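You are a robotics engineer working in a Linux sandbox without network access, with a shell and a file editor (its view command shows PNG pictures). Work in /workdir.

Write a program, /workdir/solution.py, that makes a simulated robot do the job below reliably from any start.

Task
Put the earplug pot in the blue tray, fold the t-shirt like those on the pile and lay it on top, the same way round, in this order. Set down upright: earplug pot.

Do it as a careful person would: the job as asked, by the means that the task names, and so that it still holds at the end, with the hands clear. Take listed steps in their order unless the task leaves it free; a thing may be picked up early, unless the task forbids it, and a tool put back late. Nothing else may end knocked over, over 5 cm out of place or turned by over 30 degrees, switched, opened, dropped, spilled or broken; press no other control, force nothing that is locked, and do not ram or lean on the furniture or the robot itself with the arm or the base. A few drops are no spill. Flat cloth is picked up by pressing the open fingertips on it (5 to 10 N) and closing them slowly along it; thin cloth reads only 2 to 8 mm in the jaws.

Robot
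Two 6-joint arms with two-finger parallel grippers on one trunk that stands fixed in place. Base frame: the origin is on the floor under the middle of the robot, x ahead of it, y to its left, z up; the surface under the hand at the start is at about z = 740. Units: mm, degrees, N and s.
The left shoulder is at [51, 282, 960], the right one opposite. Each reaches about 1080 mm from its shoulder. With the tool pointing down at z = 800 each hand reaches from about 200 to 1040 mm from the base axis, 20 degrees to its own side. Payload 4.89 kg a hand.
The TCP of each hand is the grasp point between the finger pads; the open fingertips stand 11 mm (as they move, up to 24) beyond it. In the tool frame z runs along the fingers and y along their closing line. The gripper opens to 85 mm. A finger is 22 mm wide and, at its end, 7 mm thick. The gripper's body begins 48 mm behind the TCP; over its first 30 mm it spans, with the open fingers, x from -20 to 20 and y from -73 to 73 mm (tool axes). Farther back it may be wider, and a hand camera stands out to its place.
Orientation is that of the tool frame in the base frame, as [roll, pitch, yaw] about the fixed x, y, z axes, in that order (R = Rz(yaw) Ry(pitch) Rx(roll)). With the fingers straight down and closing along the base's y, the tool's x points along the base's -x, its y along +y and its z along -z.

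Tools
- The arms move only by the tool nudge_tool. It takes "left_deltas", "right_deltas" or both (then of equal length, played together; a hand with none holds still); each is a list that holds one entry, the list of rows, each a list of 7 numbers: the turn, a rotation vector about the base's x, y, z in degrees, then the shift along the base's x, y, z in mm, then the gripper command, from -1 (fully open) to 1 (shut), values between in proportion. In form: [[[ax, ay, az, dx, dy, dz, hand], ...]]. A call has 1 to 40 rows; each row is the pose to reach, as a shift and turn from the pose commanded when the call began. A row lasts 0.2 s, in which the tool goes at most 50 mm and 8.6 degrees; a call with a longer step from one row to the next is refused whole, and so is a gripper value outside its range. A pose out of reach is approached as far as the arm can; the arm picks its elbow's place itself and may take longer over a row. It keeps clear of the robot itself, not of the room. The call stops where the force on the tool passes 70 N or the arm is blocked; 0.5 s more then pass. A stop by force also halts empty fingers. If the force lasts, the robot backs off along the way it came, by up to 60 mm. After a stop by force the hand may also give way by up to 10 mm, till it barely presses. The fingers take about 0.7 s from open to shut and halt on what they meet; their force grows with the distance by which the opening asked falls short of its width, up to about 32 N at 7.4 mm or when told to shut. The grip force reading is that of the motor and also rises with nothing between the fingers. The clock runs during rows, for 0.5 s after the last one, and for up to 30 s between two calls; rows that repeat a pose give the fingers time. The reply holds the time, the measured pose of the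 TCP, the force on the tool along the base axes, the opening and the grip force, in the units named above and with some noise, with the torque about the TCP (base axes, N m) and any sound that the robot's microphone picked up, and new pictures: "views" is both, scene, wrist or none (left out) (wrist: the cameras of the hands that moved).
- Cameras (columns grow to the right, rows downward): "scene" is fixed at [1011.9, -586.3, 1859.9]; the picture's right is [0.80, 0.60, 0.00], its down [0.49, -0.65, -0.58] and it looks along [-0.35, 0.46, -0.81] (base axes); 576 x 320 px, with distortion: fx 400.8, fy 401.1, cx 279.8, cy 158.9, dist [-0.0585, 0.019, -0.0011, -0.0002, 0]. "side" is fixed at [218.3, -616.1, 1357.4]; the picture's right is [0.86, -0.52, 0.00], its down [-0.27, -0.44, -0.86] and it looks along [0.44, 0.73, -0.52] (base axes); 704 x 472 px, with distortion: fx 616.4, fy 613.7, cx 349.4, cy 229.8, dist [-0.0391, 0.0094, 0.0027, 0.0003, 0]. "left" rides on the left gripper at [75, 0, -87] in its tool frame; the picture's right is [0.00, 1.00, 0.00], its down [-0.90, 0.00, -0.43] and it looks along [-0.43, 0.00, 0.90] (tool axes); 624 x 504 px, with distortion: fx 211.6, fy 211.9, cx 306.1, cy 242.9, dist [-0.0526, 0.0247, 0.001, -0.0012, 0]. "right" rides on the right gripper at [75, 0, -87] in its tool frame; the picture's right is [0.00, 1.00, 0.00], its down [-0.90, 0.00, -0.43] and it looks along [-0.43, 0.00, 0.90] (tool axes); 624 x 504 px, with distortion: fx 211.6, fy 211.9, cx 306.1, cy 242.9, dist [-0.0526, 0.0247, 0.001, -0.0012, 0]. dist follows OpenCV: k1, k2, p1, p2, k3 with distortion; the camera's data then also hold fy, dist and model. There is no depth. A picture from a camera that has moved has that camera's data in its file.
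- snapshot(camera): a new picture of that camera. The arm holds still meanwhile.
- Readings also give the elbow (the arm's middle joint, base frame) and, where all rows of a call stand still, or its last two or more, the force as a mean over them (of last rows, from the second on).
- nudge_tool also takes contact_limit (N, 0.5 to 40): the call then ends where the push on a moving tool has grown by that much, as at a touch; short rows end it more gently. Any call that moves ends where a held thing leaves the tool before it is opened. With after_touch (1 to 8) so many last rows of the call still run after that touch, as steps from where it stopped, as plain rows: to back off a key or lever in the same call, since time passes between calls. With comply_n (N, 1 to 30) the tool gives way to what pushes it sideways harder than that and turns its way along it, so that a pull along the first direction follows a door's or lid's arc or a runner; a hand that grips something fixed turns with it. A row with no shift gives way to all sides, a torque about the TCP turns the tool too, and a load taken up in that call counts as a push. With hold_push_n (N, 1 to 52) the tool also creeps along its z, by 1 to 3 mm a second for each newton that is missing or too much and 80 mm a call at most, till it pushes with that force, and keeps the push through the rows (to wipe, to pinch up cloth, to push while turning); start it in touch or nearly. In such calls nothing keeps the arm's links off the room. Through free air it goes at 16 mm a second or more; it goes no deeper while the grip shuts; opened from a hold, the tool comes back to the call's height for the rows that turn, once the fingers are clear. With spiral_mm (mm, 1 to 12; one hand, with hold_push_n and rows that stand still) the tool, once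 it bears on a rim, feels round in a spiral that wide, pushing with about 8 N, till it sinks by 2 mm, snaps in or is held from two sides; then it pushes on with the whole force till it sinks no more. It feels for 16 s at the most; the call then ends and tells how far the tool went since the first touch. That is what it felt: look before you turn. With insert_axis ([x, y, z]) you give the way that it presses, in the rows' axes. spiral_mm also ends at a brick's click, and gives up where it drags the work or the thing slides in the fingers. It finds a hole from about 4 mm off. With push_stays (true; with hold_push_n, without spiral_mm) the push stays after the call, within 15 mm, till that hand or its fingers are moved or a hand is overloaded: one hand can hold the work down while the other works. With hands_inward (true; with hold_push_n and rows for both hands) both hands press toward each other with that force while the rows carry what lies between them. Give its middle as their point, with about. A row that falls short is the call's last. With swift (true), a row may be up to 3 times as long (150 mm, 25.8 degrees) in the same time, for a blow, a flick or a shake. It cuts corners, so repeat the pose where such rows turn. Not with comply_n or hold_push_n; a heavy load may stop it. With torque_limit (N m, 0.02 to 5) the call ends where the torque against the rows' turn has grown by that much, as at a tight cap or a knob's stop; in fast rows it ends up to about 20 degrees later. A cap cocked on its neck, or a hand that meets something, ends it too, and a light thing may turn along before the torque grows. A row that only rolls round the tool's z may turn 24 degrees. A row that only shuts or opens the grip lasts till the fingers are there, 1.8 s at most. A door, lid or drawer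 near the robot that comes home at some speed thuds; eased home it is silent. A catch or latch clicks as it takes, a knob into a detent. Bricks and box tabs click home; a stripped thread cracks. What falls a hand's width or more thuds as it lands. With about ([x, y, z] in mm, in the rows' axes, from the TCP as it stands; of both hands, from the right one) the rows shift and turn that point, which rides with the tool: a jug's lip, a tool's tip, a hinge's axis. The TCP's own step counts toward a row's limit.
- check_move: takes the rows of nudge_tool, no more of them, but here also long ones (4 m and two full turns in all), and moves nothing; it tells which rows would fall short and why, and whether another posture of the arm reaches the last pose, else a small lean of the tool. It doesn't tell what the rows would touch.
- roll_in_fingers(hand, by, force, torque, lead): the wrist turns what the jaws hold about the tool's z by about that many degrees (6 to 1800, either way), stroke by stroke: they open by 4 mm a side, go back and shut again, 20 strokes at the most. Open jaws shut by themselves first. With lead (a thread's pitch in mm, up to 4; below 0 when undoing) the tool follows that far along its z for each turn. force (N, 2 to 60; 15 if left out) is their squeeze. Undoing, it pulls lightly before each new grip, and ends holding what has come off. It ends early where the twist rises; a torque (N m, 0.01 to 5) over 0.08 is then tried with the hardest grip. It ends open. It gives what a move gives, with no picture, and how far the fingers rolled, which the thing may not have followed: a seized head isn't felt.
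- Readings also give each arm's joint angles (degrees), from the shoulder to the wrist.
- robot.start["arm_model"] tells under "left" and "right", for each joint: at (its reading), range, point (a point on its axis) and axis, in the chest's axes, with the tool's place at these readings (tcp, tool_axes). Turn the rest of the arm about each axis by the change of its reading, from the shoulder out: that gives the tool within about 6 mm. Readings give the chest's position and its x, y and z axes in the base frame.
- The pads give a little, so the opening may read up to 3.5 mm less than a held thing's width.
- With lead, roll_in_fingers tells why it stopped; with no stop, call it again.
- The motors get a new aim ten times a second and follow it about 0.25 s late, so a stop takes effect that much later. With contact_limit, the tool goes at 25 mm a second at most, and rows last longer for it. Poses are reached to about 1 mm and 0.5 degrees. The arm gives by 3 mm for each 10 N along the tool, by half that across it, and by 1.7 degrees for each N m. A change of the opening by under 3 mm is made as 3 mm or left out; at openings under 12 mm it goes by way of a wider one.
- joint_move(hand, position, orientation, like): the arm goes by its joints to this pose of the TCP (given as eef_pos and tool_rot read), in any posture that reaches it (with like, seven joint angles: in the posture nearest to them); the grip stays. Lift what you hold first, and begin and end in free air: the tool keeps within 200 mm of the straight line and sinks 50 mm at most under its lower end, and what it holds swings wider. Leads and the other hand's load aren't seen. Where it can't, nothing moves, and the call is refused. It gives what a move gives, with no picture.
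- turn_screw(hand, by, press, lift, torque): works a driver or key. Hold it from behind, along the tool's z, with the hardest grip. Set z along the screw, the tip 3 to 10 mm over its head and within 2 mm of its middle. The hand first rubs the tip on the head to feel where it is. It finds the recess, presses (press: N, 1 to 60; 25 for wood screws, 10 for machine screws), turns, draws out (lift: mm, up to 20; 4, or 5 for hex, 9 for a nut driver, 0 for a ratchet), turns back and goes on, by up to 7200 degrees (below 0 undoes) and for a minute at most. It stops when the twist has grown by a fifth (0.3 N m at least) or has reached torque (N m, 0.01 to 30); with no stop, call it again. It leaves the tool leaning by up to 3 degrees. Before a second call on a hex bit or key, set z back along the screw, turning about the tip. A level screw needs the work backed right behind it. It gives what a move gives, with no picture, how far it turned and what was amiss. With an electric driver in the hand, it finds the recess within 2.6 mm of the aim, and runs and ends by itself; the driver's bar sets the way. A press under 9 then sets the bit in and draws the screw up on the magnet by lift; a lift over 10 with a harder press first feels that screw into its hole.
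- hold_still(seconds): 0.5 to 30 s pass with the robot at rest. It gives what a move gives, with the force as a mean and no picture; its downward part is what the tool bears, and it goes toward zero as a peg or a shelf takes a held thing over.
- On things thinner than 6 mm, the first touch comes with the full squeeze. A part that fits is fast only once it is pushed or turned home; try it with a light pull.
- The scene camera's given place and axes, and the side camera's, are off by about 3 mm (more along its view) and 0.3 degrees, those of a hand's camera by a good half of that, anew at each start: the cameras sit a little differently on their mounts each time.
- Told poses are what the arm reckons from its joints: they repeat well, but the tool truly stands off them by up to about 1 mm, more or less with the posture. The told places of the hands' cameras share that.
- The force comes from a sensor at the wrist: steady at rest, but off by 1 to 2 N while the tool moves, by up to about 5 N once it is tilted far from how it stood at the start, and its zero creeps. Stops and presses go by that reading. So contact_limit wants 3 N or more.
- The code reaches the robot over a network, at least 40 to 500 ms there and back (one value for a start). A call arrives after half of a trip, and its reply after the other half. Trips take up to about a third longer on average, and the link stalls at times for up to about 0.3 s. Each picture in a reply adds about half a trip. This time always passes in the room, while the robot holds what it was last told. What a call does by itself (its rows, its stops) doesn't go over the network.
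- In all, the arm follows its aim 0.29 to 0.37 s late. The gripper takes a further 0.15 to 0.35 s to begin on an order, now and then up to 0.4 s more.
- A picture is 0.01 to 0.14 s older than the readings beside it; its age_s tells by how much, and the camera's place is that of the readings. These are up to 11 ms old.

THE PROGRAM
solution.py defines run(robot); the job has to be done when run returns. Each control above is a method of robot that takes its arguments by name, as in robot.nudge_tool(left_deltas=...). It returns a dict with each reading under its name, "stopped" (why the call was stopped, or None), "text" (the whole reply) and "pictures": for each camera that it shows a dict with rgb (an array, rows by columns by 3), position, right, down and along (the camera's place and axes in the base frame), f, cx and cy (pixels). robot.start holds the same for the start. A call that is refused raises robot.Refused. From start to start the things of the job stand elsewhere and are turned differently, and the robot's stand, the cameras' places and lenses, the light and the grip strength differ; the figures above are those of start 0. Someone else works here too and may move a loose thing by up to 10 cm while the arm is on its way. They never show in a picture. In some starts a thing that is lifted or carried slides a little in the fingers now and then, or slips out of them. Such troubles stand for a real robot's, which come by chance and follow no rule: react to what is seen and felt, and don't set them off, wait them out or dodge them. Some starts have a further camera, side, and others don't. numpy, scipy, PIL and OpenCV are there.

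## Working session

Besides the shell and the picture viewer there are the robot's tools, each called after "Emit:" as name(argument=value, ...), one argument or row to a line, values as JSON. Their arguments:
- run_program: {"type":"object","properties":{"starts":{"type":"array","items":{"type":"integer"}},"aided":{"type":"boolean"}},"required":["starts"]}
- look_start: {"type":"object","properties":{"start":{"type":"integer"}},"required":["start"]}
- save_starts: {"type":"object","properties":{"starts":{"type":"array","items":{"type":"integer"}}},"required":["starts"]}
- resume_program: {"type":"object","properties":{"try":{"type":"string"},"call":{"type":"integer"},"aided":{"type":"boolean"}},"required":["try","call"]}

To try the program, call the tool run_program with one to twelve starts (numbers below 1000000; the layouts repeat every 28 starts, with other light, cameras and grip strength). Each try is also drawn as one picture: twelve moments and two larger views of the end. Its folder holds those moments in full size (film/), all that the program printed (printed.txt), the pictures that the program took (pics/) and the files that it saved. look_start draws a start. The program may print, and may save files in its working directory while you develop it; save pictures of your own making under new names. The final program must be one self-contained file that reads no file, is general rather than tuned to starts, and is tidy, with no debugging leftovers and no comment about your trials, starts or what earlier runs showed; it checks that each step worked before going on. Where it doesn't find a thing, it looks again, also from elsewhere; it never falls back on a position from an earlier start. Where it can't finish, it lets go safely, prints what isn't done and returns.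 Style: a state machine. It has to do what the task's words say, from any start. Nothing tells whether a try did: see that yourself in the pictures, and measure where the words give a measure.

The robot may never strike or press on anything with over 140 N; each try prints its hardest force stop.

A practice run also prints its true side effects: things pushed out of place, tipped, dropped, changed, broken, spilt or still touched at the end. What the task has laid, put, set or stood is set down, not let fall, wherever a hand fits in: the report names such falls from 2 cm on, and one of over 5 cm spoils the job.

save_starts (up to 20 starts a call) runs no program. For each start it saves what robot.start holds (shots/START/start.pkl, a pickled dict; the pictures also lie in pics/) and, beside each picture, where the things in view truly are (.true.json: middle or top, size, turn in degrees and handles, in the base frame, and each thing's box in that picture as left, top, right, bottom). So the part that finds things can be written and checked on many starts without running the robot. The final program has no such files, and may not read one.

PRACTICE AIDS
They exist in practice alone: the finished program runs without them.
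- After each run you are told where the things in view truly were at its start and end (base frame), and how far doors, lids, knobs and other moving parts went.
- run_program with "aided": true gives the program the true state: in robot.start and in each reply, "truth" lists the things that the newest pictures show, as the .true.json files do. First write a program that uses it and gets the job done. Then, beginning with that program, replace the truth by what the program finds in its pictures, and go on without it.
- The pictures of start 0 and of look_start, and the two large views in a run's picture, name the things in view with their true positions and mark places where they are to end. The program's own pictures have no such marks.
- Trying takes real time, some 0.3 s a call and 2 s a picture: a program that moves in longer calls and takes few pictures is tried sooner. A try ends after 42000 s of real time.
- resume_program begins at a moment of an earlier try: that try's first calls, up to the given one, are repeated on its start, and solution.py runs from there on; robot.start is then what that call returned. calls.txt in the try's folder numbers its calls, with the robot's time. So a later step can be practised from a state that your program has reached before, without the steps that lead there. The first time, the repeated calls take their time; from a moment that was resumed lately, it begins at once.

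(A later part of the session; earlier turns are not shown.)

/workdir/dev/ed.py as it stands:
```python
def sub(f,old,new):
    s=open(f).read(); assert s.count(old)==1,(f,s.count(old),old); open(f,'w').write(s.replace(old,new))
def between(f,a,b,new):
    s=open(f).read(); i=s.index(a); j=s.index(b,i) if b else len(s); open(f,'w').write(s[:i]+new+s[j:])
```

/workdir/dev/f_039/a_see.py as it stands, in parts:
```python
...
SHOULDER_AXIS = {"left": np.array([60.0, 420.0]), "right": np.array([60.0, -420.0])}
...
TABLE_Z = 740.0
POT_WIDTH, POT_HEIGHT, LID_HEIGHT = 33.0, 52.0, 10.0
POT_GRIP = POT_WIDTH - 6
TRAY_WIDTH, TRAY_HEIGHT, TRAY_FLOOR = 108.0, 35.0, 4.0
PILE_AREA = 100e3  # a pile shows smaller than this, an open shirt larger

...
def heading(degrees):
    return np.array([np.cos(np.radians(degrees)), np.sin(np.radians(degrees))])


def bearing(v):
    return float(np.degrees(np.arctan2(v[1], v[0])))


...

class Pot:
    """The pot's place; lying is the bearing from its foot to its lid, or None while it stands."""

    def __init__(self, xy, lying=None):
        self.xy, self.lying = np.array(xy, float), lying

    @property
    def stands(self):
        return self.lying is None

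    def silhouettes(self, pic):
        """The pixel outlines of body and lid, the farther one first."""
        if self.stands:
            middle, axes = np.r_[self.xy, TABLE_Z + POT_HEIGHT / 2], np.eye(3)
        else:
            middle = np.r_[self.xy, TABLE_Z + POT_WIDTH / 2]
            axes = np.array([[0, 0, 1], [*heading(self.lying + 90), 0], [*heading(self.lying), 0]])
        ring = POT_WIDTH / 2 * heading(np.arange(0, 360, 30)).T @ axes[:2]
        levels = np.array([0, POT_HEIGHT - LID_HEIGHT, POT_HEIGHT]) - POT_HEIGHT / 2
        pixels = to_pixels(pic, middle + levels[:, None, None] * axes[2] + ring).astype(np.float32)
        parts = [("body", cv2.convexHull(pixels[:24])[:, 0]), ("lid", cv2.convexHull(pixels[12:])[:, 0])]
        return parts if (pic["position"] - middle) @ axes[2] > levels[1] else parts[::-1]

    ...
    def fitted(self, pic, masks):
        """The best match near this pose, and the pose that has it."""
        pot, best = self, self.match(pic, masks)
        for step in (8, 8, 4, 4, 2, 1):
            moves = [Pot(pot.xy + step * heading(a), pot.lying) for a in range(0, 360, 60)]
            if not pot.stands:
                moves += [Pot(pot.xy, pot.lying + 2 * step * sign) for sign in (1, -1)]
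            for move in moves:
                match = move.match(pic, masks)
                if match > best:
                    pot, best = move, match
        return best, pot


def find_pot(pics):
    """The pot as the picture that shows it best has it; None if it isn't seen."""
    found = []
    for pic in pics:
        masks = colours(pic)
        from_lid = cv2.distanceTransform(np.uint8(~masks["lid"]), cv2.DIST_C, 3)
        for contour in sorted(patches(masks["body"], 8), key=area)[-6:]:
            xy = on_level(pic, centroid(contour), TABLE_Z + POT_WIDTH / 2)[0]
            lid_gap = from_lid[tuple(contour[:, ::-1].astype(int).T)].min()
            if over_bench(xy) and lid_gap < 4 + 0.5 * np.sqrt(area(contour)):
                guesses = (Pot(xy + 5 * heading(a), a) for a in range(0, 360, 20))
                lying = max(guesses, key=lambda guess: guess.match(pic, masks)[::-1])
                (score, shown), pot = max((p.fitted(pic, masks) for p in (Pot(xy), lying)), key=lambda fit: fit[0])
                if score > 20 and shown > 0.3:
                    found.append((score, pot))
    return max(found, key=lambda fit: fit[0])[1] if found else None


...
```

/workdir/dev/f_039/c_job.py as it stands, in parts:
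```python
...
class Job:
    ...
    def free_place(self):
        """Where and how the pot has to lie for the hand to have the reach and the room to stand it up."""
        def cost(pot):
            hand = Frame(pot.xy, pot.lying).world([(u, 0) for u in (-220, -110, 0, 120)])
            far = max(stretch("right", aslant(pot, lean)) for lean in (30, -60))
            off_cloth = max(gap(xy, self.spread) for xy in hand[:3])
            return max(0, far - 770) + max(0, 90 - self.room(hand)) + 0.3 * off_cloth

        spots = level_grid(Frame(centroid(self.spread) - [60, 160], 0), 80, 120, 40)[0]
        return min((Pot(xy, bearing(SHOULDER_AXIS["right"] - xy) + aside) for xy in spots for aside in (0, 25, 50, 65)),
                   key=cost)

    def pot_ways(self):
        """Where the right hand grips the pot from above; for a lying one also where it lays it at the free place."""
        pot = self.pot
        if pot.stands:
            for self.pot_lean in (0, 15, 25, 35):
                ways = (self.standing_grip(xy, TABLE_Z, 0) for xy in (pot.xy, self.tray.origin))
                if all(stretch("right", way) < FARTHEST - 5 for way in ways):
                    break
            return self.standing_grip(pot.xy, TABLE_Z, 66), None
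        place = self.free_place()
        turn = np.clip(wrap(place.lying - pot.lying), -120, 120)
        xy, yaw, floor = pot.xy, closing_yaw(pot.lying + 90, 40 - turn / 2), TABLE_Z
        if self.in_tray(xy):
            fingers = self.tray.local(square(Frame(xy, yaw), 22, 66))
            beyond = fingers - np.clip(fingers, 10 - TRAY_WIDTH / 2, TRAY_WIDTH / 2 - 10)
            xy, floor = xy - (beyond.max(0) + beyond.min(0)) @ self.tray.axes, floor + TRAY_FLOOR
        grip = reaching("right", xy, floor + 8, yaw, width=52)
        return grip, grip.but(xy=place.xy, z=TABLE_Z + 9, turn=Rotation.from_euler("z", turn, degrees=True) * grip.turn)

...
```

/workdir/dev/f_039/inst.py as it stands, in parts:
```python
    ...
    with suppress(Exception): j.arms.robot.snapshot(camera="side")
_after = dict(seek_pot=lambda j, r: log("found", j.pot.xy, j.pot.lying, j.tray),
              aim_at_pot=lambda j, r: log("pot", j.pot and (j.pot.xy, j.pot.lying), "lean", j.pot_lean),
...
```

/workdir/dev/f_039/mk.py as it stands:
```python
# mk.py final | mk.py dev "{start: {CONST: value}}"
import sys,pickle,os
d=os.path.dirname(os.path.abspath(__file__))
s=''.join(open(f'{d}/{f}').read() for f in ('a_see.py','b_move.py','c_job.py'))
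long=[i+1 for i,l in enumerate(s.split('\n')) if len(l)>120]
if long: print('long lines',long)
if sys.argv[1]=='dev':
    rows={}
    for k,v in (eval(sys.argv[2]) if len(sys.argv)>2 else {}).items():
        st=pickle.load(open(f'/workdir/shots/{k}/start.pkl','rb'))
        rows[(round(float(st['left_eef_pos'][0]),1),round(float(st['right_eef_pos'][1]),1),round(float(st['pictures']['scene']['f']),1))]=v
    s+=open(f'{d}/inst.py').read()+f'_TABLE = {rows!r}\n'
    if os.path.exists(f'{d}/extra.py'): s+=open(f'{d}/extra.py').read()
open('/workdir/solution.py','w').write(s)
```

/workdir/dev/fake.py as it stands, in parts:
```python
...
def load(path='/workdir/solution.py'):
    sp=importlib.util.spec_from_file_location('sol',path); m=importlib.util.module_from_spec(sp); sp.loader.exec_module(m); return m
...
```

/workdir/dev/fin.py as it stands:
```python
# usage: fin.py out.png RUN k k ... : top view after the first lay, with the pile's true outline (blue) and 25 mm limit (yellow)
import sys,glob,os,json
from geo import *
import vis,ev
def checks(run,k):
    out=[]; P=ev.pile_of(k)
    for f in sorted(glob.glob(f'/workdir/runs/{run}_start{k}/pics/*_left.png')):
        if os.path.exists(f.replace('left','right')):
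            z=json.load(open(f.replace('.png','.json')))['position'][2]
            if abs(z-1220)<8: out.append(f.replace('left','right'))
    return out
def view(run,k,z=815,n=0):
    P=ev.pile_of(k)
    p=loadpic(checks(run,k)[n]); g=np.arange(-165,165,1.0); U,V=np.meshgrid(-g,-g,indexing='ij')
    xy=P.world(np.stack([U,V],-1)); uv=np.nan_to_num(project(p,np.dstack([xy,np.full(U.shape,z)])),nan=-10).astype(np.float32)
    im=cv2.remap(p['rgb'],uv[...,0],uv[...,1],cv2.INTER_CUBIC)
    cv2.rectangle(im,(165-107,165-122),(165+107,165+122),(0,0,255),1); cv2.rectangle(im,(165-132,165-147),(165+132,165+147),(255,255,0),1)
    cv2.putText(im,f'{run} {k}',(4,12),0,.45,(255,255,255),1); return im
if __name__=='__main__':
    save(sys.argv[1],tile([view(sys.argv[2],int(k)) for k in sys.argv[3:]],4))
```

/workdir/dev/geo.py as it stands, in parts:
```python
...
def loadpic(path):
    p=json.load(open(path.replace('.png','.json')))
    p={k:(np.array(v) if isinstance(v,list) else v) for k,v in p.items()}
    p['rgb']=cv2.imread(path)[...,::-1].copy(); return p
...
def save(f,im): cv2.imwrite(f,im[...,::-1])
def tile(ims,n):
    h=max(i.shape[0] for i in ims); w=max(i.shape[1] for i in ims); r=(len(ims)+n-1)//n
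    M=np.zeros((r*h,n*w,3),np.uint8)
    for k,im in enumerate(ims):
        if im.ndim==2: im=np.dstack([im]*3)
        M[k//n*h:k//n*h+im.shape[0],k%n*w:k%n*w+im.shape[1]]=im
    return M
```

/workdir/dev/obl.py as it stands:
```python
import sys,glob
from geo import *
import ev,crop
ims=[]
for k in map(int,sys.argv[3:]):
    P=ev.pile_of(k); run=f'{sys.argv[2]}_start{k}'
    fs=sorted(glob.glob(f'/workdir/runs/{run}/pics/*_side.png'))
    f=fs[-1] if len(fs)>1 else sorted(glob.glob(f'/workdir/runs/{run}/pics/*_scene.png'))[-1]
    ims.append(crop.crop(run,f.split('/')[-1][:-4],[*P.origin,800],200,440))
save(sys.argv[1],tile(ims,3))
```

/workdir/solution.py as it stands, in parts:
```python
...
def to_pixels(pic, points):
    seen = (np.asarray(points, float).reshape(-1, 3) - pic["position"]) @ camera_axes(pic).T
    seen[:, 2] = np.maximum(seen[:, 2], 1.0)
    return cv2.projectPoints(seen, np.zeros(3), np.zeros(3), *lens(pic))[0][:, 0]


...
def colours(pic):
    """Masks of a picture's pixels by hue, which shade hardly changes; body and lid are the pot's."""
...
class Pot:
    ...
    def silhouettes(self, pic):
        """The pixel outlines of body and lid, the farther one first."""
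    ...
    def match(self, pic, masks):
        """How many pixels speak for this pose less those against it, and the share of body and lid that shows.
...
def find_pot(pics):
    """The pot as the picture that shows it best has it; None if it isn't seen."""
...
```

Emit:
run_program(
  starts=[240,225,229,231,234,236,239,243,245,248,250,251],
)

```text
start 240: the program ran to its end; ended at 153 s after 45 calls; force stops 0; side effects: none; picture: runs/039_start240/film.png
truly, at the start (base frame, mm): earplug pot middle [861.0, -18.0, 766.0], turned 122.0 degrees; tray top [900.0, -129.0, 744.0], turned -69.0 degrees; small t-shirt middle [787.0, 339.0, 742.0], its own corners (two of the hem, then the upper outer ends) [[520.0, 168.0, 742.0], [535.0, 533.0, 742.0], [925.0, 608.0, 742.0], [902.0, 60.0, 742.0]], the middle of its top edge [1011.0, 330.0, 742.0], 100% lying open; folded t-shirt middle [632.0, -161.0, 792.0], turned -84.0 degrees; folded t-shirt middle [639.0, -150.0, 771.0], turned -82.0 degrees; folded t-shirt middle [635.0, -159.0, 750.0], turned -85.0 degrees
truly, at the end (base frame, mm): earplug pot middle [904.0, -128.0, 770.0], turned 115.0 degrees; tray top [900.0, -129.0, 744.0], turned -69.0 degrees; small t-shirt middle [621.0, -166.0, 814.0], its own corners (two of the hem, then the upper outer ends) [[711.0, -115.0, 808.0], [722.0, -210.0, 807.0], [678.0, -125.0, 813.0], [677.0, -201.0, 820.0]], the middle of its top edge [750.0, -139.0, 802.0], 28% lying open; folded t-shirt middle [632.0, -161.0, 792.0], turned -84.0 degrees; folded t-shirt middle [639.0, -150.0, 771.0], turned -82.0 degrees; folded t-shirt middle [635.0, -159.0, 750.0], turned -85.0 degrees; blue tray middle [900.0, -129.0, 757.0], turned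 -69.0 degrees
Done.

start 225: the program ran to its end; ended at 146 s after 45 calls; force stops 0; side effects: none; picture: runs/039_start225/film.png
truly, at the start (base frame, mm): earplug pot middle [820.0, -6.0, 766.0], turned -150.0 degrees; tray top [698.0, -205.0, 744.0], turned -90.0 degrees; small t-shirt middle [680.0, 362.0, 742.0], its own corners (two of the hem, then the upper outer ends) [[417.0, 185.0, 742.0], [424.0, 549.0, 742.0], [813.0, 633.0, 743.0], [801.0, 85.0, 742.0]], the middle of its top edge [904.0, 357.0, 742.0], 100% lying open; folded t-shirt middle [482.0, -114.0, 792.0], turned -91.0 degrees; folded t-shirt middle [487.0, -108.0, 771.0], turned -90.0 degrees; folded t-shirt middle [480.0, -117.0, 750.0], turned -92.0 degrees; blue tray middle [698.0, -205.0, 757.0], turned -90.0 degrees
truly, at the end (base frame, mm): earplug pot middle [699.0, -207.0, 770.0], turned -149.0 degrees; tray top [698.0, -205.0, 744.0], turned -90.0 degrees; small t-shirt middle [476.0, -116.0, 815.0], its own corners (two of the hem, then the upper outer ends) [[571.0, -83.0, 814.0], [561.0, -172.0, 811.0], [510.0, -70.0, 825.0], [542.0, -140.0, 819.0]], the middle of its top edge [609.0, -118.0, 793.0], 29% lying open; folded t-shirt middle [482.0, -114.0, 792.0], turned -91.0 degrees; folded t-shirt middle [487.0, -108.0, 771.0], turned -90.0 degrees; folded t-shirt middle [480.0, -117.0, 750.0], turned -92.0 degrees; blue tray middle [698.0, -205.0, 757.0], turned -90.0 degrees
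Done.

start 229: the program ran to its end; ended at 157 s after 46 calls; force stops 0; side effects: none; picture: runs/039_start229/film.png
truly, at the start (base frame, mm): earplug pot middle [928.0, -233.0, 766.0], turned -62.0 degrees; tray top [754.0, -304.0, 744.0], turned 75.0 degrees; small t-shirt middle [633.0, 183.0, 742.0], its own corners (two of the hem, then the upper outer ends) [[367.0, 10.0, 742.0], [380.0, 374.0, 742.0], [770.0, 452.0, 743.0], [750.0, -96.0, 743.0]], the middle of its top edge [857.0, 174.0, 742.0], 100% lying open; folded t-shirt middle [520.0, -308.0, 792.0], turned -88.0 degrees; folded t-shirt middle [528.0, -300.0, 771.0], turned -87.0 degrees; folded t-shirt middle [520.0, -309.0, 750.0], turned -89.0 degrees; blue tray middle [754.0, -304.0, 757.0], turned 75.0 degrees
truly, at the end (base frame, mm): earplug pot middle [756.0, -307.0, 770.0], turned -53.0 degrees; tray top [754.0, -304.0, 744.0], turned 75.0 degrees; small t-shirt middle [517.0, -317.0, 815.0], its own corners (two of the hem, then the upper outer ends) [[606.0, -292.0, 815.0], [615.0, -368.0, 806.0], [559.0, -275.0, 813.0], [561.0, -366.0, 816.0]], the middle of its top edge [648.0, -319.0, 792.0], 28% lying open; folded t-shirt middle [520.0, -308.0, 792.0], turned -88.0 degrees; folded t-shirt middle [528.0, -300.0, 771.0], turned -87.0 degrees; folded t-shirt middle [520.0, -309.0, 750.0], turned -89.0 degrees; blue tray middle [754.0, -304.0, 757.0], turned 75.0 degrees
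Done.

start 231: the program ran to its end; ended at 144 s after 44 calls; force stops 0; side effects: none; picture: runs/039_start231/film.png
truly, at the start (base frame, mm): earplug pot middle [898.0, -224.0, 766.0], turned -129.0 degrees; tray top [803.0, -370.0, 744.0], turned -75.0 degrees; small t-shirt middle [703.0, 130.0, 742.0], its own corners (two of the hem, then the upper outer ends) [[437.0, -44.0, 742.0], [450.0, 321.0, 742.0], [839.0, 399.0, 743.0], [820.0, -149.0, 743.0]], the middle of its top edge [927.0, 122.0, 742.0], 100% lying open; folded t-shirt middle [578.0, -292.0, 792.0], turned -92.0 degrees; folded t-shirt middle [582.0, -288.0, 771.0], turned -91.0 degrees; folded t-shirt middle [576.0, -296.0, 750.0], turned -93.0 degrees; blue tray middle [803.0, -370.0, 757.0], turned -75.0 degrees
truly, at the end (base frame, mm): earplug pot middle [804.0, -368.0, 770.0], turned -129.0 degrees; tray top [803.0, -370.0, 744.0], turned -75.0 degrees; small t-shirt middle [577.0, -294.0, 813.0], its own corners (two of the hem, then the upper outer ends) [[681.0, -252.0, 811.0], [680.0, -348.0, 807.0], [633.0, -258.0, 813.0], [626.0, -352.0, 821.0]], the middle of its top edge [702.0, -298.0, 795.0], 28% lying open; folded t-shirt middle [578.0, -292.0, 792.0], turned -92.0 degrees; folded t-shirt middle [582.0, -288.0, 771.0], turned -91.0 degrees; folded t-shirt middle [576.0, -296.0, 750.0], turned -93.0 degrees; blue tray middle [803.0, -370.0, 757.0], turned -75.0 degrees
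Done.

start 234: the program ran to its end; ended at 181 s after 46 calls; force stops 0; side effects: none; picture: runs/039_start234/film.png
truly, at the start (base frame, mm): earplug pot middle [686.0, -187.0, 766.0], turned -9.0 degrees; tray top [916.0, -151.0, 744.0], turned 82.0 degrees; small t-shirt middle [685.0, 170.0, 742.0], its own corners (two of the hem, then the upper outer ends) [[437.0, -28.0, 742.0], [414.0, 336.0, 742.0], [794.0, 452.0, 743.0], [829.0, -96.0, 743.0]], the middle of its top edge [909.0, 184.0, 742.0], 100% lying open; folded t-shirt middle [585.0, -369.0, 792.0], turned -104.0 degrees; folded t-shirt middle [590.0, -372.0, 771.0], turned -103.0 degrees; folded t-shirt middle [583.0, -375.0, 750.0], turned -106.0 degrees; blue tray middle [916.0, -151.0, 757.0], turned 82.0 degrees; carton middle [1050.0, -450.0, 810.0], turned -94.0 degrees
truly, at the end (base frame, mm): earplug pot middle [916.0, -158.0, 770.0], turned -15.0 degrees; tray top [916.0, -151.0, 744.0], turned 82.0 degrees; small t-shirt middle [579.0, -374.0, 814.0], its own corners (two of the hem, then the upper outer ends) [[683.0, -358.0, 809.0], [648.0, -456.0, 807.0], [641.0, -345.0, 817.0], [623.0, -441.0, 828.0]], the middle of its top edge [706.0, -404.0, 795.0], 29% lying open; folded t-shirt middle [585.0, -369.0, 792.0], turned -104.0 degrees; folded t-shirt middle [590.0, -372.0, 771.0], turned -103.0 degrees; folded t-shirt middle [583.0, -375.0, 750.0], turned -106.0 degrees
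Done.

start 236: the program ran to its end; ended at 153 s after 46 calls; force stops 0; side effects: none; picture: runs/039_start236/film.png
truly, at the start (base frame, mm): earplug pot middle [740.0, -71.0, 766.0], turned -66.0 degrees; tray top [849.0, -263.0, 744.0], turned -64.0 degrees; small t-shirt middle [683.0, 259.0, 742.0], its own corners (two of the hem, then the upper outer ends) [[410.0, 98.0, 742.0], [439.0, 462.0, 742.0], [832.0, 522.0, 743.0], [787.0, -25.0, 742.0]], the middle of its top edge [906.0, 241.0, 742.0], 100% lying open; folded t-shirt middle [574.0, -233.0, 792.0], turned -97.0 degrees; folded t-shirt middle [579.0, -233.0, 771.0], turned -96.0 degrees; folded t-shirt middle [573.0, -240.0, 750.0], turned -99.0 degrees
truly, at the end (base frame, mm): earplug pot middle [849.0, -261.0, 770.0], turned -57.0 degrees; tray top [849.0, -263.0, 744.0], turned -64.0 degrees; small t-shirt middle [569.0, -232.0, 815.0], its own corners (two of the hem, then the upper outer ends) [[680.0, -207.0, 807.0], [665.0, -285.0, 807.0], [618.0, -200.0, 814.0], [618.0, -280.0, 821.0]], the middle of its top edge [695.0, -240.0, 802.0], 27% lying open; folded t-shirt middle [574.0, -233.0, 792.0], turned -97.0 degrees; folded t-shirt middle [579.0, -233.0, 771.0], turned -96.0 degrees; folded t-shirt middle [573.0, -240.0, 750.0], turned -99.0 degrees; blue tray middle [849.0, -263.0, 757.0], turned -64.0 degrees
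Done.

start 239: the program ran to its end; ended at 158 s after 45 calls; force stops 0; side effects: none; picture: runs/039_start239/film.png
truly, at the start (base frame, mm): earplug pot middle [750.0, 69.0, 766.0], turned 49.0 degrees; tray top [850.0, -153.0, 744.0], turned -83.0 degrees; small t-shirt middle [739.0, 346.0, 742.0], its own corners (two of the hem, then the upper outer ends) [[477.0, 167.0, 742.0], [482.0, 532.0, 742.0], [870.0, 618.0, 743.0], [862.0, 70.0, 743.0]], the middle of its top edge [963.0, 343.0, 742.0], 100% lying open; folded t-shirt middle [615.0, -150.0, 792.0], turned -92.0 degrees; folded t-shirt middle [619.0, -146.0, 771.0], turned -91.0 degrees; folded t-shirt middle [614.0, -154.0, 750.0], turned -94.0 degrees; blue tray middle [850.0, -153.0, 757.0], turned -83.0 degrees
truly, at the end (base frame, mm): earplug pot middle [848.0, -152.0, 770.0], turned 49.0 degrees; tray top [850.0, -153.0, 744.0], turned -83.0 degrees; small t-shirt middle [597.0, -154.0, 815.0], its own corners (two of the hem, then the upper outer ends) [[684.0, -112.0, 807.0], [685.0, -213.0, 806.0], [634.0, -130.0, 811.0], [659.0, -167.0, 823.0]], the middle of its top edge [740.0, -166.0, 801.0], 29% lying open; folded t-shirt middle [615.0, -150.0, 792.0], turned -92.0 degrees; folded t-shirt middle [619.0, -146.0, 771.0], turned -91.0 degrees; folded t-shirt middle [614.0, -154.0, 750.0], turned -94.0 degrees; blue tray middle [850.0, -153.0, 757.0], turned -83.0 degrees
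Done.

start 243: the program ran to its end; ended at 149 s after 46 calls; force stops 0; side effects: none; picture: runs/039_start243/film.png
truly, at the start (base frame, mm): earplug pot middle [695.0, 26.0, 766.0], turned -66.0 degrees; tray top [816.0, -194.0, 744.0], turned -54.0 degrees; small t-shirt middle [783.0, 284.0, 742.0], its own corners (two of the hem, then the upper outer ends) [[511.0, 121.0, 742.0], [537.0, 485.0, 742.0], [930.0, 549.0, 743.0], [889.0, 1.0, 743.0]], the middle of its top edge [1006.0, 268.0, 742.0], 100% lying open; folded t-shirt middle [571.0, -151.0, 792.0], turned -85.0 degrees; folded t-shirt middle [578.0, -140.0, 771.0], turned -84.0 degrees; folded t-shirt middle [574.0, -149.0, 750.0], turned -87.0 degrees; blue tray middle [816.0, -194.0, 757.0], turned -54.0 degrees
truly, at the end (base frame, mm): earplug pot middle [815.0, -195.0, 770.0], turned -86.0 degrees; tray top [816.0, -194.0, 744.0], turned -54.0 degrees; small t-shirt middle [562.0, -153.0, 814.0], its own corners (two of the hem, then the upper outer ends) [[657.0, -84.0, 810.0], [676.0, -199.0, 807.0], [604.0, -107.0, 811.0], [600.0, -190.0, 820.0]], the middle of its top edge [690.0, -138.0, 802.0], 28% lying open; folded t-shirt middle [571.0, -151.0, 792.0], turned -85.0 degrees; folded t-shirt middle [578.0, -140.0, 771.0], turned -84.0 degrees; folded t-shirt middle [574.0, -149.0, 750.0], turned -87.0 degrees; blue tray middle [816.0, -194.0, 757.0], turned -54.0 degrees
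Done.

start 245: the program ran to its end; ended at 162 s after 43 calls; force stops 0; side effects: none; picture: runs/039_start245/film.png
truly, at the start (base frame, mm): earplug pot middle [746.0, -154.0, 766.0], turned -100.0 degrees; tray top [751.0, -331.0, 744.0], turned -73.0 degrees; small t-shirt middle [582.0, 213.0, 742.0], its own corners (two of the hem, then the upper outer ends) [[321.0, 32.0, 742.0], [324.0, 397.0, 742.0], [711.0, 486.0, 743.0], [707.0, -63.0, 742.0]], the middle of its top edge [806.0, 211.0, 742.0], 100% lying open; blue tray middle [751.0, -331.0, 757.0], turned -73.0 degrees; folded t-shirt middle [481.0, -140.0, 792.0], turned -86.0 degrees; folded t-shirt middle [489.0, -131.0, 771.0], turned -85.0 degrees; folded t-shirt middle [484.0, -139.0, 750.0], turned -88.0 degrees
truly, at the end (base frame, mm): earplug pot middle [750.0, -330.0, 770.0], turned -101.0 degrees; tray top [751.0, -331.0, 744.0], turned -73.0 degrees; small t-shirt middle [471.0, -143.0, 815.0], its own corners (two of the hem, then the upper outer ends) [[573.0, -100.0, 807.0], [572.0, -180.0, 808.0], [507.0, -89.0, 820.0], [520.0, -197.0, 827.0]], the middle of its top edge [600.0, -138.0, 803.0], 28% lying open; folded t-shirt middle [481.0, -140.0, 792.0], turned -86.0 degrees; folded t-shirt middle [489.0, -131.0, 771.0], turned -85.0 degrees; folded t-shirt middle [484.0, -139.0, 750.0], turned -88.0 degrees; blue tray middle [751.0, -331.0, 757.0], turned -73.0 degrees
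Done.

start 248: the program ran to its end; ended at 145 s after 46 calls; force stops 0; side effects: none; picture: runs/039_start248/film.png
truly, at the start (base frame, mm): earplug pot middle [828.0, -6.0, 766.0], turned 73.0 degrees; tray top [899.0, -123.0, 744.0], turned -120.0 degrees; small t-shirt middle [726.0, 358.0, 742.0], its own corners (two of the hem, then the upper outer ends) [[466.0, 176.0, 742.0], [467.0, 541.0, 742.0], [853.0, 632.0, 743.0], [852.0, 83.0, 743.0]], the middle of its top edge [950.0, 357.0, 742.0], 100% lying open; folded t-shirt middle [619.0, -57.0, 792.0], turned -78.0 degrees; folded t-shirt middle [625.0, -46.0, 771.0], turned -77.0 degrees; folded t-shirt middle [621.0, -53.0, 750.0], turned -80.0 degrees
truly, at the end (base frame, mm): earplug pot middle [898.0, -124.0, 770.0], turned 73.0 degrees; tray top [899.0, -123.0, 744.0], turned -120.0 degrees; small t-shirt middle [614.0, -59.0, 816.0], its own corners (two of the hem, then the upper outer ends) [[697.0, -3.0, 814.0], [721.0, -66.0, 809.0], [645.0, -16.0, 811.0], [680.0, -71.0, 824.0]], the middle of its top edge [738.0, -27.0, 801.0], 28% lying open; folded t-shirt middle [620.0, -57.0, 792.0], turned -77.0 degrees; folded t-shirt middle [625.0, -46.0, 771.0], turned -77.0 degrees; folded t-shirt middle [621.0, -53.0, 750.0], turned -80.0 degrees; blue tray middle [899.0, -123.0, 757.0], turned -120.0 degrees
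Done.

start 250: the program ran to its end; ended at 213 s after 69 calls; force stops 0; side effects: none; picture: runs/039_start250/film.png
truly, at the start (base frame, mm): earplug pot middle [795.0, -191.0, 766.0], turned 176.0 degrees; tray top [864.0, -351.0, 744.0], turned -66.0 degrees; small t-shirt middle [736.0, 193.0, 742.0], its own corners (two of the hem, then the upper outer ends) [[478.0, 8.0, 742.0], [475.0, 373.0, 742.0], [860.0, 469.0, 743.0], [866.0, -80.0, 743.0]], the middle of its top edge [960.0, 195.0, 742.0], 100% lying open; folded t-shirt middle [568.0, -248.0, 792.0], turned -87.0 degrees; folded t-shirt middle [576.0, -239.0, 771.0], turned -86.0 degrees; folded t-shirt middle [570.0, -248.0, 750.0], turned -88.0 degrees; blue tray middle [864.0, -351.0, 757.0], turned -66.0 degrees
truly, at the end (base frame, mm): earplug pot middle [861.0, -349.0, 770.0], turned 79.0 degrees; tray top [864.0, -351.0, 744.0], turned -66.0 degrees; small t-shirt middle [560.0, -248.0, 814.0], its own corners (two of the hem, then the upper outer ends) [[652.0, -198.0, 815.0], [659.0, -283.0, 811.0], [590.0, -198.0, 819.0], [612.0, -296.0, 819.0]], the middle of its top edge [691.0, -239.0, 797.0], 29% lying open; blue tray middle [864.0, -351.0, 757.0], turned -66.0 degrees; carton middle [1100.0, -450.0, 810.0], turned -94.0 degrees; folded t-shirt middle [568.0, -248.0, 792.0], turned -87.0 degrees; folded t-shirt middle [576.0, -239.0, 771.0], turned -86.0 degrees; folded t-shirt middle [570.0, -248.0, 750.0], turned -88.0 degrees; pen pot middle [1150.0, -200.0, 789.0], turned -90.0 degrees
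Done.

start 251: the program ran to its end; ended at 170 s after 45 calls; force stops 0; side effects: none; picture: runs/039_start251/film.png
truly, at the start (base frame, mm): earplug pot middle [683.0, -61.0, 766.0], turned -68.0 degrees; tray top [754.0, -245.0, 744.0], turned -88.0 degrees; small t-shirt middle [678.0, 259.0, 742.0], its own corners (two of the hem, then the upper outer ends) [[446.0, 42.0, 742.0], [396.0, 404.0, 742.0], [765.0, 548.0, 743.0], [842.0, 5.0, 743.0]], the middle of its top edge [900.0, 290.0, 742.0], 100% lying open; folded t-shirt middle [519.0, -250.0, 792.0], turned -92.0 degrees; folded t-shirt middle [523.0, -246.0, 771.0], turned -91.0 degrees; folded t-shirt middle [517.0, -254.0, 750.0], turned -93.0 degrees; blue tray middle [754.0, -245.0, 757.0], turned -88.0 degrees
truly, at the end (base frame, mm): earplug pot middle [754.0, -244.0, 770.0], turned -69.0 degrees; tray top [754.0, -245.0, 744.0], turned -88.0 degrees; small t-shirt middle [495.0, -248.0, 814.0], its own corners (two of the hem, then the upper outer ends) [[582.0, -197.0, 807.0], [598.0, -297.0, 808.0], [558.0, -223.0, 809.0], [545.0, -296.0, 824.0]], the middle of its top edge [629.0, -250.0, 804.0], 28% lying open; folded t-shirt middle [519.0, -250.0, 792.0], turned -92.0 degrees; folded t-shirt middle [523.0, -246.0, 771.0], turned -91.0 degrees; folded t-shirt middle [517.0, -254.0, 750.0], turned -93.0 degrees; blue tray middle [754.0, -245.0, 757.0], turned -88.0 degrees
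Done.
```

```bash
cd /workdir/dev; K="240 225 229 231 234 236 239 243 245 248 250 251"; python fin.py o.png 039 $K; python obl.py o2.png 039 $K; cat ex.py; python ex.py 039 | tail -16
```

```text
# extents of the laid shirt and the size of the pack before it was lifted
from nk2 import *
import json
def pack_pic(d):
    c=[f for f in sorted(glob.glob(d+'/pics/*_left.png')) if os.path.exists(f.replace('left','scene')) and abs(json.load(open(f.replace('.png','.json')))['position'][2]-1139)<8 and f<last]
    return c[-1]
A=[]
for run in sys.argv[1:]:
  for d in sorted(glob.glob(f'/workdir/runs/{run}_start*')):
    k=int(d.split('start')[1]); P=ev.pile_of(k); P=m.Frame(P.origin,P.yaw); c=fin.checks(run,k)
    if not c: continue
    last=c[0].replace('right','left')
    p=loadpic(c[0]); o=m.nearest_outline(p,816,P.origin); u,v=P.local(o).T
    back=[np.median(u[(u<0)&(np.abs(v-a)<8)]) for a in (70,0,-70)]
    pf=m.print_frame(p,P,822); pu,pv=P.local(pf.origin)
    q=loadpic(pack_pic(d)); oo=[x for x in m.cloth_outlines(q,749) if m.area(x)>25e3 and m.distance(m.centroid(x),P.origin)>150]
    oo=max(oo,key=m.area); fr,L,W=m.box_of(oo,P.yaw+180); uu,vv=fr.local(oo).T
    row=(k,L,W,np.ptp(uu),*back,u.min(),u.max(),pu,pv,m.wrap(pf.yaw-P.yaw),v.max(),v.min(),P.origin[0],P.origin[1],P.yaw)
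    A.append(row); print(run,' '.join(f'{x:5.0f}' for x in row))
A=np.array(A); np.save('ex.npy',A)
print('        k     L     W   Lptp  backL backM backR umin umax  prU   prV  prYaw vmax  vmin  px py pyaw')
print('mean',' '.join(f'{x:5.0f}' for x in A.mean(0))); print('sd  ',' '.join(f'{x:5.1f}' for x in A.std(0)))
039   225   251   200   258  -117  -120  -121  -121   130    26     3    -2   101  -108   482  -114    -1
039   229   242   192   252  -110  -117  -120  -121   127    25    -5    -6    96  -118   520  -308     2
039   231   247   196   255  -112  -114  -110  -115   128    24     1    -0   103  -106   578  -292    -2
039   234   254   198   262  -117  -122  -122  -123   131    25    -5    -2    94  -121   585  -369   -14
039   236   241   193   247  -116  -122  -121  -123   127    15    12    -1   107  -103   574  -233    -7
039   239   248   196   256  -131  -134  -132  -135   130    18    -6    -2   100  -112   615  -150    -2
039   240   249   197   258  -129  -130  -128  -130   125    12     7     2   104  -108   632  -161     6
039   243   242   205   250  -119  -123  -121  -124   121    12     3    -1   104  -105   571  -151     5
039   245   243   195   251  -121  -126  -126  -128   122    12     1    -3   100  -107   481  -140     4
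039   248   242   194   250  -121  -124  -120  -124   127    16     4     0   104  -108   619   -57    12
039   250   250   204   259  -123  -124  -123  -124   124    15     5     1   111  -107   568  -248     3
039   251   250   193   257  -143  -143  -138  -144   117    -1     2     2   112  -104   519  -250    -2
        k     L     W   Lptp  backL backM backR umin umax  prU   prV  prYaw vmax  vmin  px py pyaw
mean   239   247   197   255  -122  -125  -124  -126   126    16     2    -1   103  -109   562  -206     0
sd     8.1   4.3   4.0   4.3   8.6   7.4   6.8   7.1   4.0   7.3   5.0   2.1   5.1   5.2  48.8  87.6   6.4
```

View /workdir/dev/o.png

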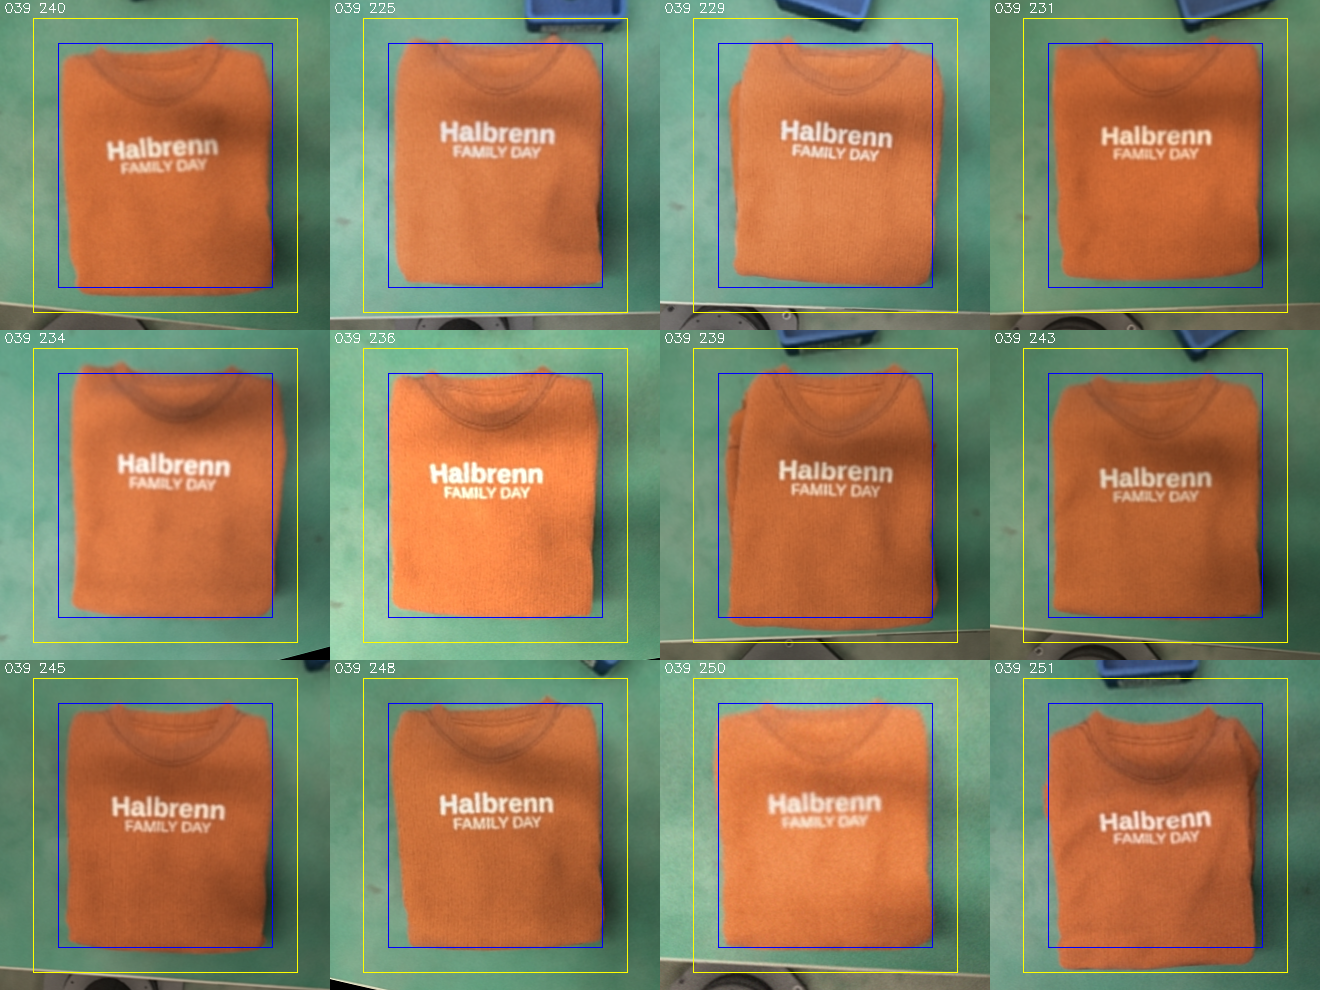

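View /workdir/runs/039_start250/film.png

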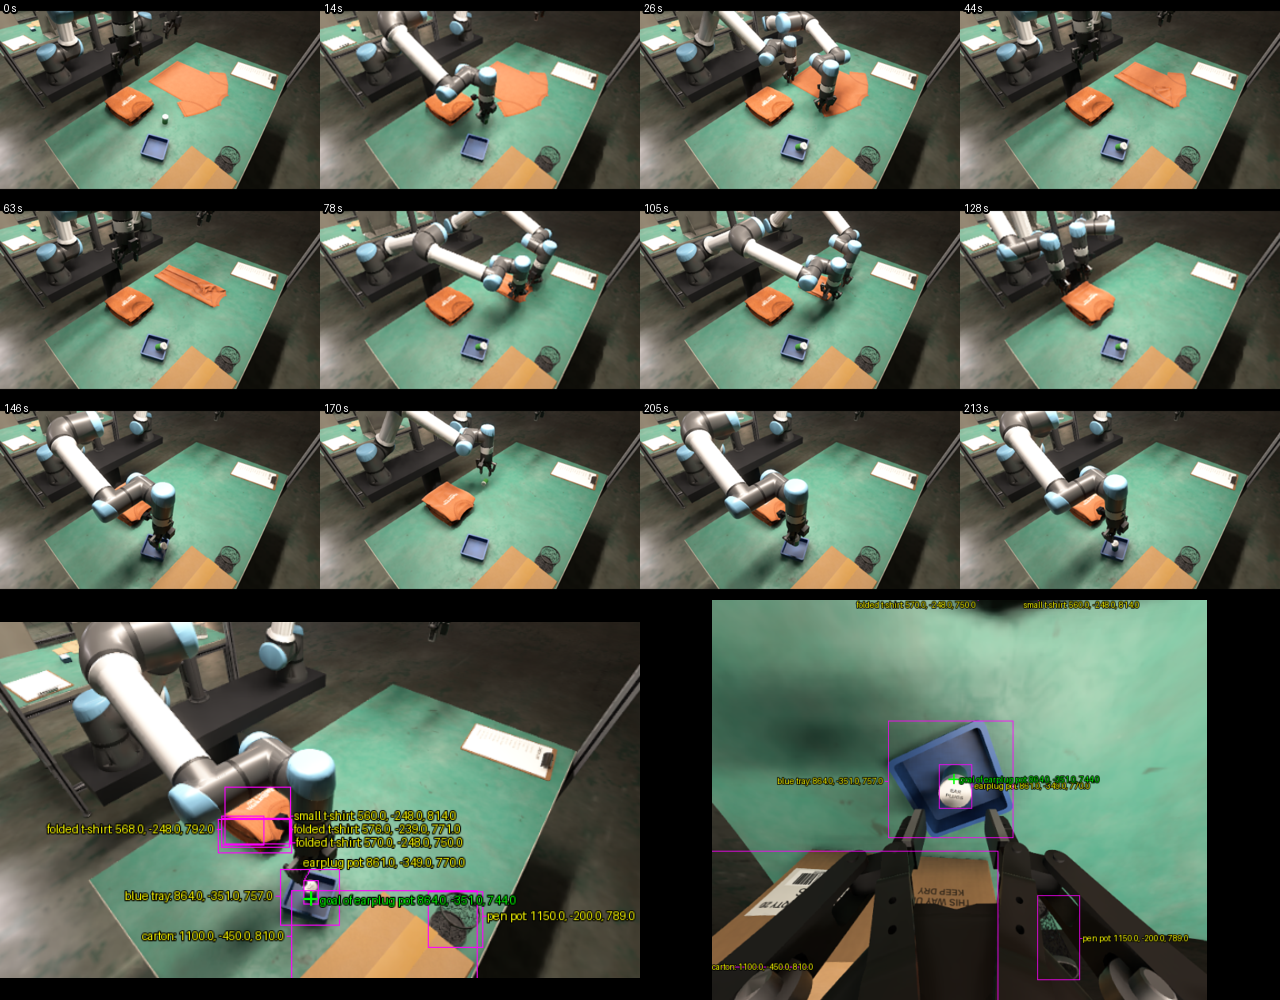

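```bash
cd /workdir/dev; head -14 ../runs/039_start250/calls.txt; ls ../runs/039_start250/pics | grep png | tr '\n' ' '; python - <<'E'
import importlib.util,glob
from geo import *
spec=importlib.util.spec_from_file_location('s','/workdir/solution.py'); s=importlib.util.module_from_spec(spec); spec.loader.exec_module(s)
d='/workdir/runs/039_start250/pics/'
ims=[]
for f in sorted(glob.glob(d+'0*.png')):
    n=f.split('/')[-1][:-4]
    if not 4<=int(n[:3])<=11 or 'left' in n: continue
    p=loadpic(f); M=s.colours(p); q=s.find_pot([p]); print(n,np.round(p['position']),q and (q.xy.round(),q.lying,q.match(p,M)))
    xy=(795,-191) if int(n[:3])<6 else (864,-351)
    c=s.to_pixels(p,[*xy,780])[0].astype(int); h=int(p['f']*110/np.linalg.norm(p['position']-[*xy,780])); 
    im=p['rgb'].copy()
    if q:
        for _,o in q.silhouettes(p): cv2.polylines(im,[o.round().astype(np.int32)],True,(255,0,0),1)
    im=cv2.resize(im[max(0,c[1]-h):c[1]+h,max(0,c[0]-h):c[0]+h],(330,330),interpolation=cv2.INTER_CUBIC); cv2.putText(im,n,(4,14),0,.5,(255,255,255)); ims.append(im)
save('o.png',tile(ims,4))
E
```

```text
1 1.8 s nudge_tool
2 4.3 s nudge_tool
3 7.7 s nudge_tool
4 8.9 s nudge_tool
5 11.7 s nudge_tool
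6 14.2 s nudge_tool
7 16.9 s nudge_tool
8 20.0 s nudge_tool
9 22.9 s nudge_tool
10 26.3 s nudge_tool
11 29.7 s nudge_tool
12 31.0 s nudge_tool
13 34.5 s nudge_tool
14 40.2 s nudge_tool
000_left.png 000_right.png 000_scene.png 000_side.png 001_right.png 002_left.png 002_right.png 002_scene.png 003_left.png 003_right.png 003_scene.png 004_right.png 008_right.png 008_scene.png 009_right.png 009_scene.png 010_left.png 010_right.png 010_scene.png 011_scene.png 018_left.png 018_right.png 018_scene.png 019_scene.png 024_left.png 024_right.png 024_scene.png 025_scene.png 029_left.png 029_right.png 033_left.png 033_right.png 033_scene.png 037_left.png 037_right.png 037_scene.png 038_scene.png 054_left.png 054_right.png 054_scene.png 055_left.png 055_right.png 055_scene.png 056_right.png 063_right.png 063_scene.png 064_left.png 064_right.png 064_scene.png 065_right.png 073_right.png 073_scene.png 074_left.png 074_right.png 074_scene.png 075_right.png 078_right.png 078_scene.png 079_right.png 079_scene.png 082_right.png 082_scene.png 004_right [ 719. -187.  918.] (array([ 793., -189.]), None, (1648.0, np.float64(0.546242774566474)))
008_right [ 795. -350.  915.] (array([ 891., -332.]), 18, (1326.0, np.float64(0.7333333333333333)))
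008_scene [1114. -636. 1465.] None
009_right [ 795. -350.  990.] (array([ 898., -329.]), None, (761.0, np.float64(0.7930607187112764)))
009_scene [1114. -636. 1465.] None
010_right [ 537. -248. 1160.] (array([ 897., -339.]), 4, (196.0, np.float64(0.8178807947019867)))
010_scene [1114. -636. 1465.] None
011_scene [1114. -636. 1465.] None
```

View /workdir/dev/o.png

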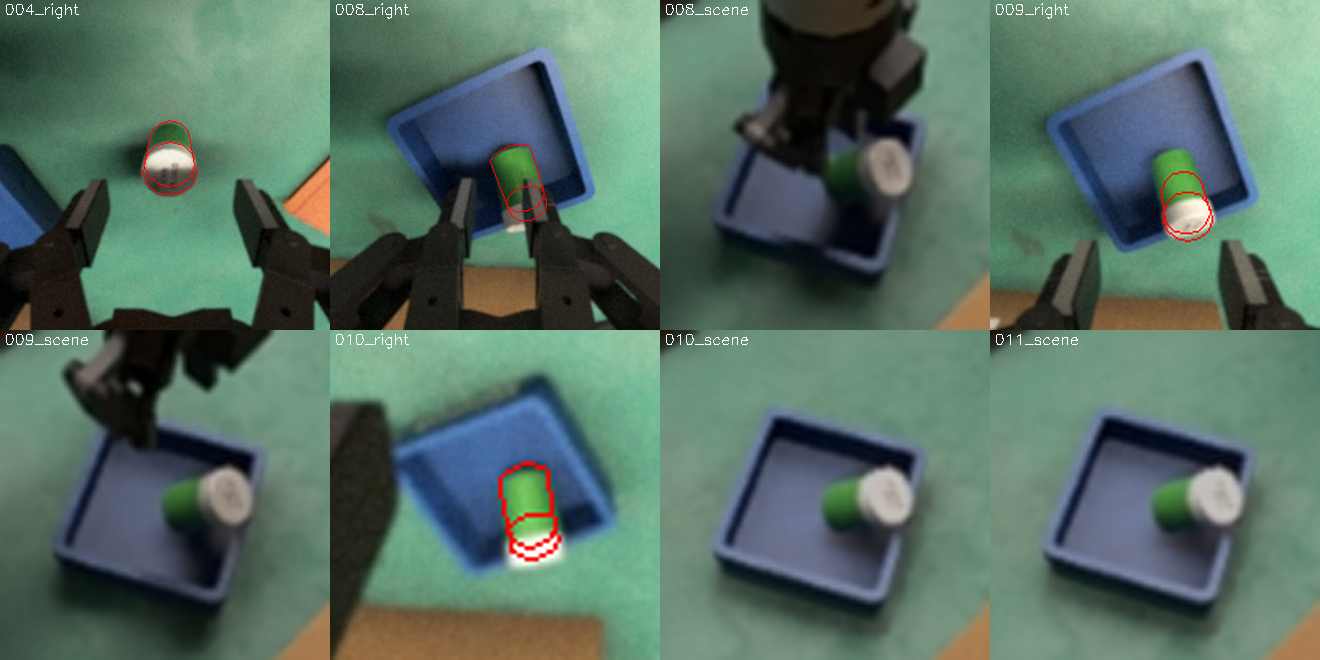

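```bash
cd /workdir/dev; python - <<'E'
from ed import *
between('f/a_see.py','class Pot:','        ring = POT_WIDTH / 2 * heading','''class Pot:
    """The place of the pot's middle, its tilt from upright, and the bearing from its foot to its lid."""

    def __init__(self, xy, tilt=0.0, yaw=0.0):
        self.xy, self.tilt, self.yaw = np.array(xy, float), tilt, yaw

    @property
    def stands(self):
        return self.tilt == 0

    def silhouettes(self, pic):
        """The pixel outlines of body and lid, the farther one first."""
        axes = Rotation.from_euler("yz", [self.tilt, self.yaw], degrees=True).as_matrix().T
        middle = np.r_[self.xy, TABLE_Z + heading(self.tilt) @ [POT_HEIGHT, POT_WIDTH] / 2]
''')
sub('f/a_see.py','''[Pot(pot.xy + step * heading(a), pot.lying) for a''','''[Pot(pot.xy + step * heading(a), pot.tilt, pot.yaw) for a''')
sub('f/a_see.py','''[Pot(pot.xy, pot.lying + 2 * step * sign) for sign''','''[Pot(pot.xy, pot.tilt, pot.yaw + 2 * step * sign) for sign''')
between('f/a_see.py','                guesses = (Pot(xy + 5','                if score > 20','''                tipped = [max((Pot(xy + 5 * heading(a), tilt, a) for a in range(0, 360, 20)),
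                              key=lambda guess: guess.match(pic, masks)[::-1]) for tilt in (LEANING, LYING)]
                (score, shown), pot = max((p.fitted(pic, masks) for p in (Pot(xy), *tipped)), key=lambda fit: fit[0])
''')
sub('f/a_see.py','''POT_GRIP = POT_WIDTH - 6
''','''POT_GRIP = POT_WIDTH - 6
LEANING, LYING = 40.0, 90.0  # the tilt of a pot that has tipped against a wall, and of one that has tipped over
''')
sub('f/c_job.py','''        return min((Pot(xy, bearing(SHOULDER_AXIS["right"] - xy) + aside) for xy in spots for aside in (0, 25, 50, 65)),
                   key=cost)
''','''        return min((Pot(xy, LYING, bearing(SHOULDER_AXIS["right"] - xy) + aside)
                    for xy in spots for aside in (0, 25, 50, 65)), key=cost)
''')
for f in ('f/b_move.py','f/c_job.py'):
    s=open(f).read().replace('pot.lying','pot.yaw').replace('place.lying','place.yaw'); open(f,'w').write(s)
s=open('f/inst.py').read().replace('j.pot.lying','j.pot.tilt, j.pot.yaw'); open('f/inst.py','w').write(s)
E
grep -n "\.lying" f/*.py sim.py fake.py t_all.py; python f/mk.py final; cp ../solution.py /tmp/cand.py; cp solution_039.py ../solution.py
cat > t_cmp3.py <<'E'
# all three fits for every picture in which a pot is seen
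import importlib.util,sys,glob,os,json,pickle,time
from geo import *
from multiprocessing import Pool
def ld(n,f):
    spec=importlib.util.spec_from_file_location(n,f); s=importlib.util.module_from_spec(spec); spec.loader.exec_module(s); return s
B=ld('b','/tmp/cand.py'); cv2.setNumThreads(1)
def one(f):
    p=loadpic(f); t=time.process_time(); b=B.find_pot([p]); t=time.process_time()-t
    if b is None: return f,p['position'],None,t
    M=B.colours(p); xy=b.xy; out=[]
    for q in [B.Pot(xy)]+[max((B.Pot(xy+5*B.heading(a),tl,a) for a in range(0,360,20)),key=lambda g:g.match(p,M)[::-1]) for tl in (40,90)]:
        (s,sh),q=q.fitted(p,M); out.append((s,sh,q.xy,q.yaw))
    return f,p['position'],(b.xy,b.tilt,b.yaw,b.match(p,M),out),t
fs=[r[0] for r in pickle.load(open('cmp.pkl','rb'))]
fs+=[f for f in sorted(glob.glob('/workdir/runs/039_start250/pics/[0-9]*_*.png'))]
with Pool(2) as pl: R=pl.map(one,fs,20)
pickle.dump(R,open('cmp3.pkl','wb')); print('done',np.mean([r[3] for r in R]),max(r[3] for r in R))
E
timeout 560 python t_cmp3.py
```

```text
t_all.py:17:        if q is None or np.linalg.norm(q.xy-T['earplug pot']['centre'][:2])>14 or not q.stands: bad+=['pot',q and (np.round(q.xy-T['earplug pot']['centre'][:2]),q.lying)]
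done 0.03425101953572855 0.13916441699999993
```

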